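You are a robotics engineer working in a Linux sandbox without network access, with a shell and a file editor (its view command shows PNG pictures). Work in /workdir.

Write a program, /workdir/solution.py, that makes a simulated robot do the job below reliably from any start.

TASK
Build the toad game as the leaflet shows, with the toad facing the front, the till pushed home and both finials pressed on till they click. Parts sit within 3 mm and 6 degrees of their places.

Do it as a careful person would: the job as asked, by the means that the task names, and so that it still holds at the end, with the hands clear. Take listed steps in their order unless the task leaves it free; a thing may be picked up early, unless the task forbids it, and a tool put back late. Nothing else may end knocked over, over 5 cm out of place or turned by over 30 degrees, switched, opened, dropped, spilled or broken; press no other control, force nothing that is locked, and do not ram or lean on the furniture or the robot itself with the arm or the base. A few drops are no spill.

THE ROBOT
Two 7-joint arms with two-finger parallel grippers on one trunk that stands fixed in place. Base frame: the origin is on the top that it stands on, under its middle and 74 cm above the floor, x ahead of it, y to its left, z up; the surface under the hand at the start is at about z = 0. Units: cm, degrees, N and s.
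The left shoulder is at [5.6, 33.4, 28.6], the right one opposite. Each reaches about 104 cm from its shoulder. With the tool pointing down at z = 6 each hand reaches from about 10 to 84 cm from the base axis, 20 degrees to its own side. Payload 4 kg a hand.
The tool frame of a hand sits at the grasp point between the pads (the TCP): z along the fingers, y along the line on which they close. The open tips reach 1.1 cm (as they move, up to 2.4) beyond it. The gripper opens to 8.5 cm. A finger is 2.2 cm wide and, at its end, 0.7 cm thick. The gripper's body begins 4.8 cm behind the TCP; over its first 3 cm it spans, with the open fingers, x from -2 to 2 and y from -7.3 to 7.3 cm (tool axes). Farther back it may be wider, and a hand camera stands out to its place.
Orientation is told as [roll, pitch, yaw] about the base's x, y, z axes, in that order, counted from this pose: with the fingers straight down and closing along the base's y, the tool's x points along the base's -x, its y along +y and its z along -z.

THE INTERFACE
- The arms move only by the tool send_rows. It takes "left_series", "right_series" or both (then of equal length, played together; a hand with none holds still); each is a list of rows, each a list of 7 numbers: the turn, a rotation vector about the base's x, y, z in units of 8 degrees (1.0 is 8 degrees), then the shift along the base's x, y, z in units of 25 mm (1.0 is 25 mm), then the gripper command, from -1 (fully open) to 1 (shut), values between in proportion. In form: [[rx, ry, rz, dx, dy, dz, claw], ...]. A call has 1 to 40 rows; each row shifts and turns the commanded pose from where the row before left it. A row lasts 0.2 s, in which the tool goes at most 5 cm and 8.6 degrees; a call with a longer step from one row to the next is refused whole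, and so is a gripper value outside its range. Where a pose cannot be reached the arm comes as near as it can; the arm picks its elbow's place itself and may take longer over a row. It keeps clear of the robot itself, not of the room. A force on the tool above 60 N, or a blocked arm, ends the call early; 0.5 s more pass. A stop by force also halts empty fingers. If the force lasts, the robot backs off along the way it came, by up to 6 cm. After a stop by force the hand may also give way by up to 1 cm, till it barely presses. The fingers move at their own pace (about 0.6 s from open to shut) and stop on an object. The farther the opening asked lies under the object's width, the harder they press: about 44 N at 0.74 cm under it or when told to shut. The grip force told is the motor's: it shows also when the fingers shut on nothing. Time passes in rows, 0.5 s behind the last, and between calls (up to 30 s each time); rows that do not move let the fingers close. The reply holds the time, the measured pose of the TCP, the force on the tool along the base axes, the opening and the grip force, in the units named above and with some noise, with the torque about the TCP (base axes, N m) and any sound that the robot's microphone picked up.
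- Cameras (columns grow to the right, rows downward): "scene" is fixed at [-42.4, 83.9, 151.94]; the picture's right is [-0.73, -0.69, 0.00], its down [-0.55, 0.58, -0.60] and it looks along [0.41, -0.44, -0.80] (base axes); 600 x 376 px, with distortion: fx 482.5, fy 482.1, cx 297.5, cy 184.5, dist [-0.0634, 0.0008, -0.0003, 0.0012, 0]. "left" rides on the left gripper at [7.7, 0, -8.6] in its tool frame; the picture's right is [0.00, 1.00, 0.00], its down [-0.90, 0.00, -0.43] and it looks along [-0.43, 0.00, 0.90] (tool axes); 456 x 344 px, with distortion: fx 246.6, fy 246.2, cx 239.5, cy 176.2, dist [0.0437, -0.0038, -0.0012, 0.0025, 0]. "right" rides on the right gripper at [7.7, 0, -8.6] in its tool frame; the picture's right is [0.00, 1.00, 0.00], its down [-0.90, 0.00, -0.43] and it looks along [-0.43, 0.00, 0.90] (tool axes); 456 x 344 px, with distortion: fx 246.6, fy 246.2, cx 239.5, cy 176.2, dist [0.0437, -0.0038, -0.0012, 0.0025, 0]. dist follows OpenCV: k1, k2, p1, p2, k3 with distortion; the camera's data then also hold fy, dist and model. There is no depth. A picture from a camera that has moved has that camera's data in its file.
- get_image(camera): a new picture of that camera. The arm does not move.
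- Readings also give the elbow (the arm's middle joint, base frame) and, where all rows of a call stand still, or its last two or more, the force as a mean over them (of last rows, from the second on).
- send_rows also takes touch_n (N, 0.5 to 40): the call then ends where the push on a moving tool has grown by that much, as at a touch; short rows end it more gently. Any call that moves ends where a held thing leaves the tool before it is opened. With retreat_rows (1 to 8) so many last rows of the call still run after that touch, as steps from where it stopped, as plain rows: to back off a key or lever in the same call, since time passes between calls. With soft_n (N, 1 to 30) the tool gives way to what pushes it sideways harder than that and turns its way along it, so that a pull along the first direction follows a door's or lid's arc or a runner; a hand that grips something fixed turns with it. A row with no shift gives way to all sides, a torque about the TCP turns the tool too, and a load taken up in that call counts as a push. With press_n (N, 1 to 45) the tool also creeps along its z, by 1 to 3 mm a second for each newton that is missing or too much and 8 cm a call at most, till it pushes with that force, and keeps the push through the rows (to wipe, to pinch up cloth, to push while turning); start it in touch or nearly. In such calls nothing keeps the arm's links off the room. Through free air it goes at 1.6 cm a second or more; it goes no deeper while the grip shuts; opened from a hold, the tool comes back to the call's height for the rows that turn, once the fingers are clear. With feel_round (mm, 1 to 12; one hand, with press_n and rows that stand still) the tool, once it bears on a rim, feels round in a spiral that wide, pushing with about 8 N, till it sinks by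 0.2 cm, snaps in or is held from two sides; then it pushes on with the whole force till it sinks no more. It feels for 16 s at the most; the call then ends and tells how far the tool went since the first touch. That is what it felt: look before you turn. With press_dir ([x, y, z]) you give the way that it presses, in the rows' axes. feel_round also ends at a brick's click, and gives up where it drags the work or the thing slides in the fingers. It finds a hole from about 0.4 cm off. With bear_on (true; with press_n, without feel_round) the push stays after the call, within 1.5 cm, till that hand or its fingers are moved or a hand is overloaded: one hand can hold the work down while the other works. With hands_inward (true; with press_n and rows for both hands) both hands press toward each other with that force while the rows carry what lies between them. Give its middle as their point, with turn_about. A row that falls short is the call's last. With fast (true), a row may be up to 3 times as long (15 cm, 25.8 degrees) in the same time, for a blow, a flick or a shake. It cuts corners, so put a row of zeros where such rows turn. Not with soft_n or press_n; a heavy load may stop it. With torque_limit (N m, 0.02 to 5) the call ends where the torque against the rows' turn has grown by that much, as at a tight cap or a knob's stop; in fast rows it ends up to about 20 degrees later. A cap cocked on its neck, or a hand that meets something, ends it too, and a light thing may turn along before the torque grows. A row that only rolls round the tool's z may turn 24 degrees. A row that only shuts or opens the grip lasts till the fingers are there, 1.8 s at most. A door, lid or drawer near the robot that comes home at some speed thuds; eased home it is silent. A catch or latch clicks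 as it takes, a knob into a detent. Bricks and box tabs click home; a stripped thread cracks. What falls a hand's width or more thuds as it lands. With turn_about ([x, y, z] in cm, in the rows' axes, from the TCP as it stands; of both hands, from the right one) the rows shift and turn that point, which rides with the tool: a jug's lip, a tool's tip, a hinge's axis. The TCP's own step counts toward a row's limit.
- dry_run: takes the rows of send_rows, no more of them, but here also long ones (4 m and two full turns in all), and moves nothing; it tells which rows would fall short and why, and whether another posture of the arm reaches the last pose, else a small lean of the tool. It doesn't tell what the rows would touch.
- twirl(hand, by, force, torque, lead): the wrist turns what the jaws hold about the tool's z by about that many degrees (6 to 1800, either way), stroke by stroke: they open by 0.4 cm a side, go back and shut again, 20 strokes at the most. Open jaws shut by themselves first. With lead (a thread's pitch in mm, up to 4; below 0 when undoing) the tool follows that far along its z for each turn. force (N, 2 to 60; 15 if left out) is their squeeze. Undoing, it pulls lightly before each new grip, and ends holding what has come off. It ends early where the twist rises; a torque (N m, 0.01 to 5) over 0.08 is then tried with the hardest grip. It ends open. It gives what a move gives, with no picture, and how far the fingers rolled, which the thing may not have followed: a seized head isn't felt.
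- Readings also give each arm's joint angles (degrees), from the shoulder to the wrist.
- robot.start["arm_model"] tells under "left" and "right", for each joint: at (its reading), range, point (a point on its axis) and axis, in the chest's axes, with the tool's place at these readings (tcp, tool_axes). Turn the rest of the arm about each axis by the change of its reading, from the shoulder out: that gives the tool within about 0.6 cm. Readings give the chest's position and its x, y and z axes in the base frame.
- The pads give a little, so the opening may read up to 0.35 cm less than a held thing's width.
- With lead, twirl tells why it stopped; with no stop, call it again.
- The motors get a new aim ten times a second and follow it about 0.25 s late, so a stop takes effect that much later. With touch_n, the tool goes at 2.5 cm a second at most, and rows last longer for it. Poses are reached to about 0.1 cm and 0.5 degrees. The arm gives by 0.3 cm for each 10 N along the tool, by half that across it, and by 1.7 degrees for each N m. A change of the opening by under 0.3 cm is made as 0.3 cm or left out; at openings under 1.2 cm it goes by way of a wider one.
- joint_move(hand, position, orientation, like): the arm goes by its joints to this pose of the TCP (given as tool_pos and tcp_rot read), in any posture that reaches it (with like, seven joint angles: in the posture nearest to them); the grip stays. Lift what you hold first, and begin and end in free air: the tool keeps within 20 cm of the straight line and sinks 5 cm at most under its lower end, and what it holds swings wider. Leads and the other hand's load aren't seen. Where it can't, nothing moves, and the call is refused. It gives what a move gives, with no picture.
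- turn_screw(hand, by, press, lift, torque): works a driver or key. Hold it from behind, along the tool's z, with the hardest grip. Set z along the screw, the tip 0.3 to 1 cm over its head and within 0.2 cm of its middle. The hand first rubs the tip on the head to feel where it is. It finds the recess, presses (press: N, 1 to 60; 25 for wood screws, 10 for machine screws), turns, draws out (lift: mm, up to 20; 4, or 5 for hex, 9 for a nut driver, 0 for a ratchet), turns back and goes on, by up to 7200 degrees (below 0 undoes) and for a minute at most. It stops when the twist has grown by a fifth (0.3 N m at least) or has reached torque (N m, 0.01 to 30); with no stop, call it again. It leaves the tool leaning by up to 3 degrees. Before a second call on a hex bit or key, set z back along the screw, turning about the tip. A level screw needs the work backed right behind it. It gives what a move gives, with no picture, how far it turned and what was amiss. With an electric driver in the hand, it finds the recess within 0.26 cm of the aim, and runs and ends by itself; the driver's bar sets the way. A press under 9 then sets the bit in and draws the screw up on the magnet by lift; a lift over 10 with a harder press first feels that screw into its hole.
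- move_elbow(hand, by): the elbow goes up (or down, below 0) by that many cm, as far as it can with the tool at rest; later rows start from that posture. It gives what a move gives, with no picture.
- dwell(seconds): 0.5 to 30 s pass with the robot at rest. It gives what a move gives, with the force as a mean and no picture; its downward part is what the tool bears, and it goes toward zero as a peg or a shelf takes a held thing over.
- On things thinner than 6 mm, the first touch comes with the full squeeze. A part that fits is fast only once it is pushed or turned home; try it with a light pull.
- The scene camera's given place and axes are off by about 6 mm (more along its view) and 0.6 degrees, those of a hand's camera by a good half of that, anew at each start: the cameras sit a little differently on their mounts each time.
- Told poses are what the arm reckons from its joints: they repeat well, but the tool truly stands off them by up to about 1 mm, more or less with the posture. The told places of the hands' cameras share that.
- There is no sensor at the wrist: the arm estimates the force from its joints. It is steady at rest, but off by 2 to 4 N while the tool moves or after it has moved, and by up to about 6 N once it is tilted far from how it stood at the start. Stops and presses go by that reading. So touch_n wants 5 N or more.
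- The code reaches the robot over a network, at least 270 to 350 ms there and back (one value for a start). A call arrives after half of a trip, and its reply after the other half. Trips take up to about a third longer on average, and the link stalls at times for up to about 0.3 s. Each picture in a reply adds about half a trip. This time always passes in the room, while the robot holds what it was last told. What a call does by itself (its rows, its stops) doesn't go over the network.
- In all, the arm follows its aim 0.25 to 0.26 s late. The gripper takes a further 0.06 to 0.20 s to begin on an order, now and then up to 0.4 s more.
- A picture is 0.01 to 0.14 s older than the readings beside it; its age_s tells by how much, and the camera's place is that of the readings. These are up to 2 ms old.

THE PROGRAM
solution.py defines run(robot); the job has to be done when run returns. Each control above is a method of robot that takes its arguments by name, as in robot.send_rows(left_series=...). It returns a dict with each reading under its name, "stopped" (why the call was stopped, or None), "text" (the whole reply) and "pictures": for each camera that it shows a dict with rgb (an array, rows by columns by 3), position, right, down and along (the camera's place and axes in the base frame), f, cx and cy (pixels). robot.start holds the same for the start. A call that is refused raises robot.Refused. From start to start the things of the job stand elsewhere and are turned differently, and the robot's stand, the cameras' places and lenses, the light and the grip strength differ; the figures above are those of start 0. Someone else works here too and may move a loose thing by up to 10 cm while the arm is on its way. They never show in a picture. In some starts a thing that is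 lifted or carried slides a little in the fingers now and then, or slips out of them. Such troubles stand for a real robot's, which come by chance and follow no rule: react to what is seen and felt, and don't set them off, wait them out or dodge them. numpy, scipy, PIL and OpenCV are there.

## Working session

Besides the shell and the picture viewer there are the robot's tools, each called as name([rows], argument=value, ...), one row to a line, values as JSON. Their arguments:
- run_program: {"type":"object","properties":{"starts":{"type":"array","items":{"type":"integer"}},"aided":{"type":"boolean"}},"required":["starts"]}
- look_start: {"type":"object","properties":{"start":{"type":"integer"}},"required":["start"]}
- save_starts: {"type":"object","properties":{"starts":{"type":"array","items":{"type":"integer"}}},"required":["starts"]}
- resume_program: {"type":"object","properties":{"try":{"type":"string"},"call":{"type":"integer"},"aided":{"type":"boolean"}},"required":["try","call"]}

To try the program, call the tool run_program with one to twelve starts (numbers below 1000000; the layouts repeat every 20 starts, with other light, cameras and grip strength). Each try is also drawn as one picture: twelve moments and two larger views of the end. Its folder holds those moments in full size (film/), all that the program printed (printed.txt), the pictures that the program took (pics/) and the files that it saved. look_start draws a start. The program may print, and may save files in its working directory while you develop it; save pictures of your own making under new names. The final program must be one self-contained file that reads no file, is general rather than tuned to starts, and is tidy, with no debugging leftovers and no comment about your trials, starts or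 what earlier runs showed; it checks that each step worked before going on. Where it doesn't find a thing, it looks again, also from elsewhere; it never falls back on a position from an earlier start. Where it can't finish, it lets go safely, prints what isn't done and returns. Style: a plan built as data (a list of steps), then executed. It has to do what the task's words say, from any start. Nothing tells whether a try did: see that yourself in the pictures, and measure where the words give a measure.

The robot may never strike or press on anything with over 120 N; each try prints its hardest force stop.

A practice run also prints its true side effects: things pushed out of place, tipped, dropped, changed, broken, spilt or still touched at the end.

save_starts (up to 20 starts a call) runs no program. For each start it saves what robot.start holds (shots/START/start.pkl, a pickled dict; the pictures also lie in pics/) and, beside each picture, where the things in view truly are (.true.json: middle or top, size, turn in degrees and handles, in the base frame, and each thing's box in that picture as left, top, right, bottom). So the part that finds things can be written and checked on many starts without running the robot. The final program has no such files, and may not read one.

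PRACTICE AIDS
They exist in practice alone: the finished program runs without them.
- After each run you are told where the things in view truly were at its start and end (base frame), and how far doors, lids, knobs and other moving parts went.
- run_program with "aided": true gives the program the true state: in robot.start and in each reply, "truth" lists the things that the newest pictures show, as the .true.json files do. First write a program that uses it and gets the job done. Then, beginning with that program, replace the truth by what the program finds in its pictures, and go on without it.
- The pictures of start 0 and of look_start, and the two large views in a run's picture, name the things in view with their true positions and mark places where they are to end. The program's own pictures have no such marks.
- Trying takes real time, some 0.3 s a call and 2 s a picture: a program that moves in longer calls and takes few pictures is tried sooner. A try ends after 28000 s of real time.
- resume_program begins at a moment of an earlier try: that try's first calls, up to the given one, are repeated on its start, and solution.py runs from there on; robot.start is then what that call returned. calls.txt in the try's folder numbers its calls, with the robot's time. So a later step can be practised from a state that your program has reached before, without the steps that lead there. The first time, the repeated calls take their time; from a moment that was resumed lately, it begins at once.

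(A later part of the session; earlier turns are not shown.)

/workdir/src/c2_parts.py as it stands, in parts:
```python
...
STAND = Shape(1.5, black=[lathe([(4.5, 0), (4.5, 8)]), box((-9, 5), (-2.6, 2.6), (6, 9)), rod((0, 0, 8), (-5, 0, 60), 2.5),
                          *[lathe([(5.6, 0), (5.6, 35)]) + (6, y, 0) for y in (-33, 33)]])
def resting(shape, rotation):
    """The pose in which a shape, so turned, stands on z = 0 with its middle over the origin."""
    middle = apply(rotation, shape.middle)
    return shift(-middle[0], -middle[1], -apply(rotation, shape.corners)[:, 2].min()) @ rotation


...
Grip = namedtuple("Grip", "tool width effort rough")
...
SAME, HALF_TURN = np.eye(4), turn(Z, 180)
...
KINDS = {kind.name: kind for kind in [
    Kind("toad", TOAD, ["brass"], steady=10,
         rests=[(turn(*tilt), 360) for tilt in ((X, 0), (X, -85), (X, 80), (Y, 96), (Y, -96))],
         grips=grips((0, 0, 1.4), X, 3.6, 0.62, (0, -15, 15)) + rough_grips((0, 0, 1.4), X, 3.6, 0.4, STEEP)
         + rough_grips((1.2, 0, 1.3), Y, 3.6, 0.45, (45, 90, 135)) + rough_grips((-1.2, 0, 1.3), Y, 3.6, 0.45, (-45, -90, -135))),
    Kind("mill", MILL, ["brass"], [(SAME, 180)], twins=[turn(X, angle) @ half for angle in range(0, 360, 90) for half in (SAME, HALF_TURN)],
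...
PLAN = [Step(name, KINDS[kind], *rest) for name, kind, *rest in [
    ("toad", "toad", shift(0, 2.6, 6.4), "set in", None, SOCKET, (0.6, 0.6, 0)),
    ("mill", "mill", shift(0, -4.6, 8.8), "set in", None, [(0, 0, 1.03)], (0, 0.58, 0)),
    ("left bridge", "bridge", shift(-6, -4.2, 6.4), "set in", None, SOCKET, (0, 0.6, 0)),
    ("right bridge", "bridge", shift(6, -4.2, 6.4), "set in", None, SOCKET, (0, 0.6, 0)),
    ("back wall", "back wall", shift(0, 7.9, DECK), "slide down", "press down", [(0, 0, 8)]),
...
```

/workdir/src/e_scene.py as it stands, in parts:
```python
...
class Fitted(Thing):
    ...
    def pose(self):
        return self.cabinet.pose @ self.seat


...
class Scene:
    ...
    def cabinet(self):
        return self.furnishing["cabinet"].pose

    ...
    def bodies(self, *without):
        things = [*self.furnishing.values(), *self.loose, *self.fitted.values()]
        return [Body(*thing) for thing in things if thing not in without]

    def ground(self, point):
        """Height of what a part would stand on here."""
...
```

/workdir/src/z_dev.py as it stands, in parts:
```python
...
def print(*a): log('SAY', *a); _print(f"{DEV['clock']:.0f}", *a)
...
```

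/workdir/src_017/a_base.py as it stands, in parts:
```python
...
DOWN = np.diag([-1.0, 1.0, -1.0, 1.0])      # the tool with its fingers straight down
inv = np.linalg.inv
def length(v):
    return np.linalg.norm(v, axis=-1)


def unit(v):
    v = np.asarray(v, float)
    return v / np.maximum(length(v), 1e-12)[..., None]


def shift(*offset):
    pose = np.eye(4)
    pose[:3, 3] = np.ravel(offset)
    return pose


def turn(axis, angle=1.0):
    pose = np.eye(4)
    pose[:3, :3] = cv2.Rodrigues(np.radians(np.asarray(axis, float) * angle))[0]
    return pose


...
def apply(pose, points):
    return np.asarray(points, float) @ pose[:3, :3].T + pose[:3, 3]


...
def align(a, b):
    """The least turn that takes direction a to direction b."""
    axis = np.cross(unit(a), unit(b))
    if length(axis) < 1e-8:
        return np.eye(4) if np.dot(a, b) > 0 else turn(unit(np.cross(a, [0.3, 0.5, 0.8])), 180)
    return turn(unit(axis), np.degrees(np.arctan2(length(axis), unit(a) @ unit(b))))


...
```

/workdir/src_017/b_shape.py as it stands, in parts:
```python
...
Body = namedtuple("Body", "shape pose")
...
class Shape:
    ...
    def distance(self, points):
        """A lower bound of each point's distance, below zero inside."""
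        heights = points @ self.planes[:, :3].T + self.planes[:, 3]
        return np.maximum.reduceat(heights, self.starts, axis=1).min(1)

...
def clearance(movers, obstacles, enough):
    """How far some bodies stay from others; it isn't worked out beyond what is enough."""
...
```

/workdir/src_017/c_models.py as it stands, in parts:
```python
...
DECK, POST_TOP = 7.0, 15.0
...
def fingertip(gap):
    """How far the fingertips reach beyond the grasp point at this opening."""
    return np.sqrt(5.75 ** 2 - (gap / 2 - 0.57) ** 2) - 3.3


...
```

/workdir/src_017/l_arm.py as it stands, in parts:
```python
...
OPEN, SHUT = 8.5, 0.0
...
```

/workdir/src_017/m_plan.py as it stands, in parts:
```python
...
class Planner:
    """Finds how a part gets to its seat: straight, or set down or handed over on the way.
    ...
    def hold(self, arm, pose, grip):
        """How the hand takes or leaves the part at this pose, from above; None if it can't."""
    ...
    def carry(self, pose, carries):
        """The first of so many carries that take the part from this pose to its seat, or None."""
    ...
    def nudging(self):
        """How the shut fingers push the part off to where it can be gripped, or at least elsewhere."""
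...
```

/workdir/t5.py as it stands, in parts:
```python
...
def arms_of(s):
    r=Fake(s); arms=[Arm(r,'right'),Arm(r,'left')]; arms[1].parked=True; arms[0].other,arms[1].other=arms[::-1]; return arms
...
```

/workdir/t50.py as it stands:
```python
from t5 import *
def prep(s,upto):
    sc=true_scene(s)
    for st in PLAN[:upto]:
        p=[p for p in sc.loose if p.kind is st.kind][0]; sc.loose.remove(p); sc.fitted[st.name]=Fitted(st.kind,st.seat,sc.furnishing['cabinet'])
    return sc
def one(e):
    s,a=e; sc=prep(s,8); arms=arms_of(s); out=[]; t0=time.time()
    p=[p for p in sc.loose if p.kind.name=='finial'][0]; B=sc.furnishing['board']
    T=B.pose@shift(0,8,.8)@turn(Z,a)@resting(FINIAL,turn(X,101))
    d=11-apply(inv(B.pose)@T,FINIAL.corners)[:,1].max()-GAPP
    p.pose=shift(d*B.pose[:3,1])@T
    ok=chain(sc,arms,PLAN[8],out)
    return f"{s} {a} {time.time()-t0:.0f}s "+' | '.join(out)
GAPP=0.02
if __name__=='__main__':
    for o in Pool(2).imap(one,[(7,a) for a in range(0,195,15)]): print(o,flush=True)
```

View /workdir/tmp/a.png

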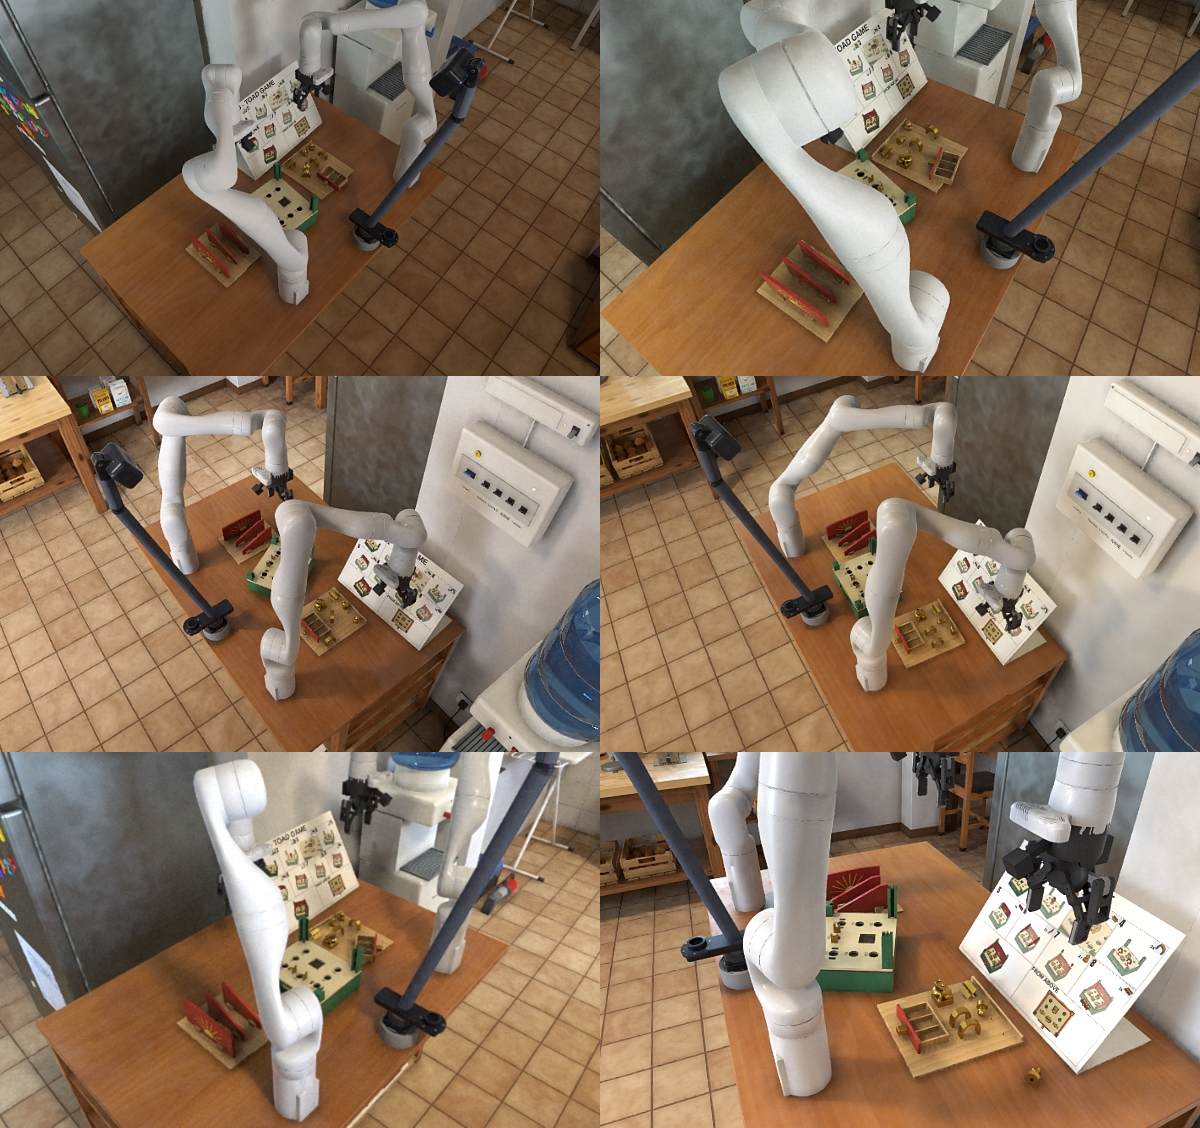

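```bash
cd /workdir && export OMP_NUM_THREADS=1 && cat > t78.py <<'EOF'
from t50 import *
from collections import Counter
def pinches(shape, pose):
    points, middle = apply(pose, shape.skin), apply(pose, shape.middle)
    for yaw, lean, side, reach in itertools.product(range(0, 360, 15), (0, -25, 25), (0, -0.9, 0.9), (0.2, 1)):
        frame = shift(middle) @ turn(Z, yaw) @ turn(Y, lean) @ DOWN @ shift(side, 0, reach)
        local = apply(inv(frame), points)
        local = local[(np.abs(local[:, 0]) < 1) & (local[:, 2] < 0)]
        if len(local) and (width := np.ptp(local[:, 1])) < OPEN - 0.5:
            near, far = (local[way * local[:, 1] > np.max(way * local[:, 1]) - 0.06, ::2] for way in (-1, 1))
            if length(near[:, None] - far).min() < 0.15 * width and max(near[:, 1].min(), far[:, 1].min()) < -0.3:
                yield Grip(inv(pose) @ frame @ shift(0, local[:, 1].max() - width / 2, -fingertip(width)), width, abs(side) + 1 - reach, True)
@lru_cache(None)
def downs(name):
    sh=KINDS[name].shape
    g=np.random.default_rng(0).uniform(sh.low,sh.high,(60000,3)); com=g[sh.distance(g)<0].mean(0)
    H=ConvexHull(sh.corners); V=sh.corners[H.vertices]-com
    D=unit(np.random.default_rng(1).normal(size=(200,3))); h=lambda D:(D@V.T).max(1)
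    for s in np.geomspace(.08,.002,300):
        E=unit(D+s*np.random.normal(size=D.shape)); k=h(E)<h(D); D[k]=E[k]
    return D
def scatter(k,i):
    rng=np.random.default_rng(k*100+i); s=k%20; sc=prep(s,i); kind=PLAN[i].kind
    ps=[p for p in sc.loose if p.kind is kind]; p=ps[0]; a=p.middle; b=apply(sc.cabinet@PLAN[i].seat,kind.shape.middle)
    for _ in range(2000):
        at=a+(b-a)*rng.uniform()**1.5+rng.normal(size=3)*4; at[2]=sc.ground(at)
        p.pose=shift(at)@turn(Z,rng.uniform(0,360))@resting(kind.shape,align(downs(kind.name)[rng.integers(200)],-Z))
        if clearance([Body(kind.shape,shift(0,0,.1)@p.pose)],sc.bodies(p),1)>.05 and clearance([p],[Body(STAND,SAME)],1)>0: break
    return s,sc,p
def one(e):
    k,i=e; s,sc,p=scatter(k,i); arms=arms_of(s); P=Planner(sc,arms,p,PLAN[i],sc.cabinet); t0=time.time()
    where={0:'table',.8:'tray',DECK:'deck'}[sc.ground(p.middle)]
    if any(P.carry(p.pose,n) for n in (1,2,3)): return p.kind.name,where,'plan',k
    if any(P.hold(arm,p.pose@w,g) for arm in arms for g in p.kind.grips for w in p.kind.twins): return p.kind.name,where,'listed',k
    a=any(P.hold(arm,p.pose,g) for g in pinches(*p) for arm in arms); b=P.nudging() is not None
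    return p.kind.name,where,'pinch'*a+'nudge'*b or 'STUCK',k
if __name__=='__main__':
    R=Pool(2).map(one,[(k,i) for k in range(int(sys.argv[2])) for i in eval(sys.argv[1])],1)
    for n in sorted({r[:2] for r in R}): print(n,dict(Counter(r[2] for r in R if r[:2]==n)),[r[3] for r in R if r[:2]==n and r[2]=='STUCK'])
EOF
time timeout 570 python t78.py "[0,1,3,8,9]" 30
```

```text
('bridge', 'deck') {'plan': 2, 'listed': 1} []
('bridge', 'table') {'pinchnudge': 1, 'plan': 3, 'pinch': 1} []
('bridge', 'tray') {'plan': 21, 'listed': 1} []
('finial', 'deck') {'pinch': 1, 'plan': 1} []
('finial', 'table') {'plan': 9, 'pinch': 2} []
('finial', 'tray') {'plan': 17} []
('mill', 'deck') {'plan': 12, 'pinchnudge': 1} []
('mill', 'table') {'plan': 10, 'pinch': 1} []
('mill', 'tray') {'plan': 6} []
('till', 'table') {'plan': 1} []
('till', 'tray') {'listed': 8, 'plan': 20, 'STUCK': 1} [29]
('toad', 'deck') {'plan': 12} []
('toad', 'table') {'plan': 5, 'pinch': 1} []
('toad', 'tray') {'plan': 11, 'pinch': 1} []
real	4m55.859s
user	9m41.276s
sys	0m2.261s
```

```bash
cd /workdir && wc -l src/*.py && cat build.py && cat ed.py && cat src/z_dev.py
```

```text
    90 src/a_base.py
   152 src/b_shape.py
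   152 src/c2_parts.py
    65 src/c_models.py
   386 src/d_view.py
   246 src/e_scene.py
    72 src/k_kin.py
   165 src/l_arm.py
   197 src/m_plan.py
   168 src/n_job.py
   443 src/o_build.py
   138 src/z_dev.py
  2274 total
import sys,glob,os
files=sorted(glob.glob('/workdir/src/*.py'))
if 'final' in sys.argv: files=[f for f in files if 'z_dev' not in f]
files.sort(key=lambda f:os.path.basename(f).replace('c2_','c_z'))
text='\n\n\n'.join(open(f).read().strip('\n') for f in files)+'\n'
compile(text,'solution.py','exec'); open('/workdir/solution.py','w').write(text); print(len(text.split('\n')),'lines')
def edit(p,*pairs):
    p='/workdir/src/'+p+'.py'; s=open(p).read()
    for a,b in pairs:
        if isinstance(a,tuple):
            i=s.index(a[0]); j=s.index(a[1],i) if a[1] else len(s); s=s[:i]+b+s[j:]
        else:
            assert s.count(a)==1,(p,a,s.count(a)); s=s.replace(a,b)
    open(p,'w').write(s)
# ======================= DEV ONLY =======================
import pickle, time, traceback, sys
DEV = dict(n=0, truth=[], clock=0, calls=0, text='')
LOG = open('log.txt', 'w', buffering=1)
class Budget(BaseException): pass
def fmt(v, d=2): return '[' + ' '.join(f'{x:.{d}f}' for x in np.ravel(v)) + ']'
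def caller(k=2):
    f = sys._getframe(k); names = []
    while f and len(names) < 2:
        if f.f_code.co_name not in ('play', 'glide', 'go', 'move', 'wrapped', '<listcomp>', '<lambda>', 'dev_play', 'dev_look', 'dev_measure', 'settle', 'fit'): names.append(f.f_code.co_name)
        f = f.f_back
    return '<'.join(names)
def log(*a): _print(f"{DEV['clock']:.0f}#{DEV['calls']}", *a, file=LOG)
_print = print
def print(*a): log('SAY', *a); _print(f"{DEV['clock']:.0f}", *a)
class Spy:
    def __init__(s, r): s.r = r; s.start = r.start; s.Refused = r.Refused; DEV['keys'] = set(r.start); DEV['t0'] = r.start['clock']
    def __getattr__(s, n):
        def f(**k):
            DEV['calls'] += 1
            if DEV['clock'] - DEV['t0'] > MAX_CLOCK or DEV['n'] > MAX_LOOKS: raise Budget()
            d = getattr(s.r, n)(**k); DEV['clock'] = d.get('clock', DEV['clock']); DEV['reply'] = d; DEV['text'] = d.get('text', '')
            if n == 'get_image': DEV['truth'] = d.get('truth', [])
            if n == 'joint_move': log('JOINT_MOVE', k['hand'], fmt(k['position'], 0), fmt(k['like'], 0))
            return d
        return f
MAX_CLOCK, MAX_LOOKS = 1900, 260
_play, _look, _measure, _run = Arm.play, Arm.look, measure, run
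def dev_play(s, poses, **o):
    try: ok = _play(s, poses, **o)
    finally:
        extra = [l[:160] for l in DEV['text'].split('\n') if l.split(':')[0] not in DEV['keys'] and 'joints allow' not in l and 'mean force' not in l and 'changed by as much' not in l and l.strip()]
        log(s.side[0], caller(), len(poses), *[f'{k}={v}' for k, v in o.items() if k != 'touch_n'], fmt(s.tool[:3, 3]), 'e', fmt((poses[-1] - s.tool)[:3, 3]), f'{apart(s.tool, poses[-1])[1]:.1f}', 'F', fmt(s.force, 0), 'g', s.gap,
            *(['q', fmt(s.angles, 0)] if 'transit' in caller() else []), 'TOUCH' if s.stopped and 'changed by' in s.stopped else '', *extra)
    return ok
def truth_of(s):
    t = [t for t in DEV['truth'] if s.part and s.part.kind.name in t['name'].replace('toad game', '')]
    if not t: return ''
    t = min(t, key=lambda t: length(s.part.middle - t['centre']))
    return f"true-est {fmt(s.tool[:3, :3].T @ (t['centre'] - s.part.middle))} tilt {t['tilt']}/{slope(s.part.pose[:3, 2]):.1f} yaw {t['yaw']}/{heading(s.part.pose[:3, 0]):.1f}"
def dev_look(s):
    v = _look(s); DEV['n'] += 1; v.number = DEV['n']; p = DEV['reply']['pictures'][s.side]; B = DEV['builder']
    pickle.dump(dict(picture=p, reading=s.tool, side=s.side, gap=s.gap, mount=s.camera.mount, error=s.camera.error, cream=s.camera.cream, truth=DEV['truth'], where=caller(), calls=DEV['calls'],
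                     things=[(t.kind.name, t.pose) for t in [*B.scene.furnishing.values(), *B.scene.loose]], fitted=[(n, t.kind.name, t.seat) for n, t in B.scene.fitted.items()],
                     held=s.part and (s.part.kind.name, s.grip.tool, s.grip.width)), open(f"v{DEV['n']:03d}.pkl", 'wb'))
    log('LOOK', DEV['n'], s.side[0], caller(), truth_of(s))
    return v
def dev_measure(sightings, *a, **k):
    f = _measure(sightings, *a, **k); DEV['found'] = f; shape = sightings[0].shape
    name = [n for n, kind in {**FURNISHING, **KINDS}.items() if kind.shape is shape][0]
    if not any(n in caller() for n in ('follow', 'guess', 'gone')): log('   measure', name, caller(), fmt(f.values[:15] if len(f.values) > 6 else f.values[f.doubts > 0]), f'sup {f.support:.2f}')
    return f
Arm.play, Arm.look, measure = dev_play, dev_look, dev_measure
def wrap(cls, name, say):
    old = getattr(cls, name)
    def wrapped(s, *a, **k):
        t = time.process_time(); r = old(s, *a, **k); m = say(s, a, r)
        if m is not None: log('  ', name, m, f'({time.process_time() - t:.1f}s)' if time.process_time() - t > 1 else '')
        return r
    setattr(cls, name, wrapped)
def spied(f):
    def g(shape, view, held, pads, blockers):
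        t = time.process_time(); r = f(shape, view, held, pads, blockers); DEV['held'] = (r[1], time.process_time() - t); return r
    return g
follow_wall, follow_till = spied(follow_wall), spied(follow_till)
_track = Workshop.track_part
def dev_track(s, arm, *a, **k):
    g = arm.grip.tool
    try: _track(s, arm, *a, **k)
    finally:
        m = arm.part.shape.middle
        log('   held', arm.part.kind.name, 'moved', fmt(apply(inv(arm.grip.tool), m) - apply(inv(g), m)), fmt(rotvec(inv(arm.grip.tool) @ g), 1), f"sup {DEV['held'][0]:.2f}", truth_of(arm))
Workshop.track_part = dev_track
def save_state(s, a, r):
    sc = s.scene
    pickle.dump(dict(arms={m.side: (m.offset, m.camera.mount, m.camera.error, m.camera.cream, m.parked) for m in s.arms},
                     things=[(t.kind.name, t.pose) for t in [*sc.furnishing.values(), *sc.loose]], fitted=[(n, t.kind.name, t.seat) for n, t in sc.fitted.items()]), open(f"state{DEV['calls']}.pkl", 'wb'))
    return f'======== {a[0].name} {a[0].name in sc.fitted}'
wrap(Builder, 'advance', save_state)
RESUME = None
ONLY = []
if ONLY: PLAN[:] = [s for s in PLAN if s.name in ONLY]
def restore(s):
    d = pickle.load(open(RESUME, 'rb')); sc = s.scene
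    for m in s.arms:
        m.offset, m.camera.mount, m.camera.error, m.camera.cream, m.parked = d['arms'][m.side]; m.read(s.robot.start)
    for k, T in d['things']:
        if k in FURNISHING: sc.furnishing[k] = Thing(FURNISHING[k], T)
        else: sc.loose.append(Thing(KINDS[k], T))
    sc.fitted = {n: Fitted(KINDS[k], T, sc.furnishing['cabinet']) for n, k, T in d['fitted']}
if RESUME: Workshop.survey = restore
wrap(Scene, 'offsets', lambda s, a, r: ' '.join(f'{k}{fmt(v)}' for k, v in r.items()))
_pick = Builder.pick_up
def dev_pick(s, c):
    log('PICK', c.part.kind.name, c.arm.side, 'g', [i for i, g in enumerate(c.part.kind.grips) if g is c.grip], c.grip.width, 'rough' * c.grip.rough, f'cost {c.cost:.1f} open {c.source.opening:.1f}', fmt(c.part.middle, 1), 'level' * c.part.level, f'lean {slope(-(c.source.pose @ c.grip.tool)[:3, 2]):.0f}')
    _pick(s, c)
Builder.pick_up = dev_pick
wrap(Builder, 'short_by', lambda s, a, r: f'{r.mean():.2f} {r.min():.2f} {r.max():.2f}')
wrap(Scene, 'gone', lambda s, a, r: f'{a[0].kind.name} {r} {fmt(s.agreement(*a)[1:3])}' if r or s.agreement(*a).share < .4 and s.agreement(*a).seen > .5 else None)
wrap(Scene, 'find_parts', lambda s, a, r: ' '.join(f'{p.kind.name}{fmt(p.middle, 1)}/{slope(p.pose[:3, 2]):.0f}' for p in s.loose))
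wrap(Scene, 'find_furnishing', lambda s, a, r: f'{a[0].name} {r and fmt(s.furnishing[a[0].name].middle, 1)}')
_explore = Workshop.explore
def dev_explore(s, point, *a, **k):
    known = [p for p in s.scene.loose if not p.lost]; n = DEV['n']; t = time.process_time()
    _explore(s, point, *a, **k)
    if k.get('thorough'):
        log('EXPLORED views', n + 1, DEV['n'], f'{time.process_time() - t:.0f}s')
        for p in s.scene.loose:
            if p not in known:
                T = [t for t in DEV['truth'] if p.kind.name in t['name'].replace('toad game', '')]
                log('FOUND', p.kind.name, fmt(p.middle, 1), f'tilt {slope(p.pose[:3, 2]):.0f}', 'level' * p.level, 'true', [(t['centre'], t['tilt'], t['yaw']) for t in sorted(T, key=lambda t: length(p.middle - t['centre']))[:1]])
Workshop.explore = dev_explore
DROPS = {}
_transit = Workshop.transit
def dev_transit(s, arm, goal):
    name = arm.part and arm.part.kind.name
    if DROPS.get(name) and caller() .split('<')[0] in ('set_in', 'slide_down', 'slide_in'):
        share = DROPS[name].pop(0)
        if share is not None:
            path, _ = arm.swing(goal); h = s.crossing_height(arm, path)
            if share: 
                path = [raised(p, h) for p in path]; arm.play(between(arm.sent, path[0], 3.5) + path[:max(1, int(share * len(path)))])
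            log('DROP', name, fmt(arm.part.middle, 1)); part = arm.part; arm.part = None; arm.set_fingers(arm.gap + 1.0); part.lost = True
            raise Setback('dev drop')
    _transit(s, arm, goal)
Workshop.transit = dev_transit
_init = Workshop.__init__
def dev_init(s, robot):
    DEV['builder'] = s; _init(s, robot)
    if DROP_TEST:
        rng = np.random.default_rng(int(abs(robot.start['left_tool_pos'][0] * 1000 + robot.start['right_tool_pos'][1] * 100)))
        for n in DROP_TEST: DROPS.setdefault(str(rng.choice(n)), []).append(rng.choice([0, 0.01, 0.2, 0.4, 0.6]))
DROP_TEST = [['toad', 'toad', 'till'], ['back wall', 'side wall']]
Workshop.__init__ = dev_init
def run(robot):
    try: _run(Spy(robot))
    except BaseException: print(traceback.format_exc()[-900:])
    log('END')
```

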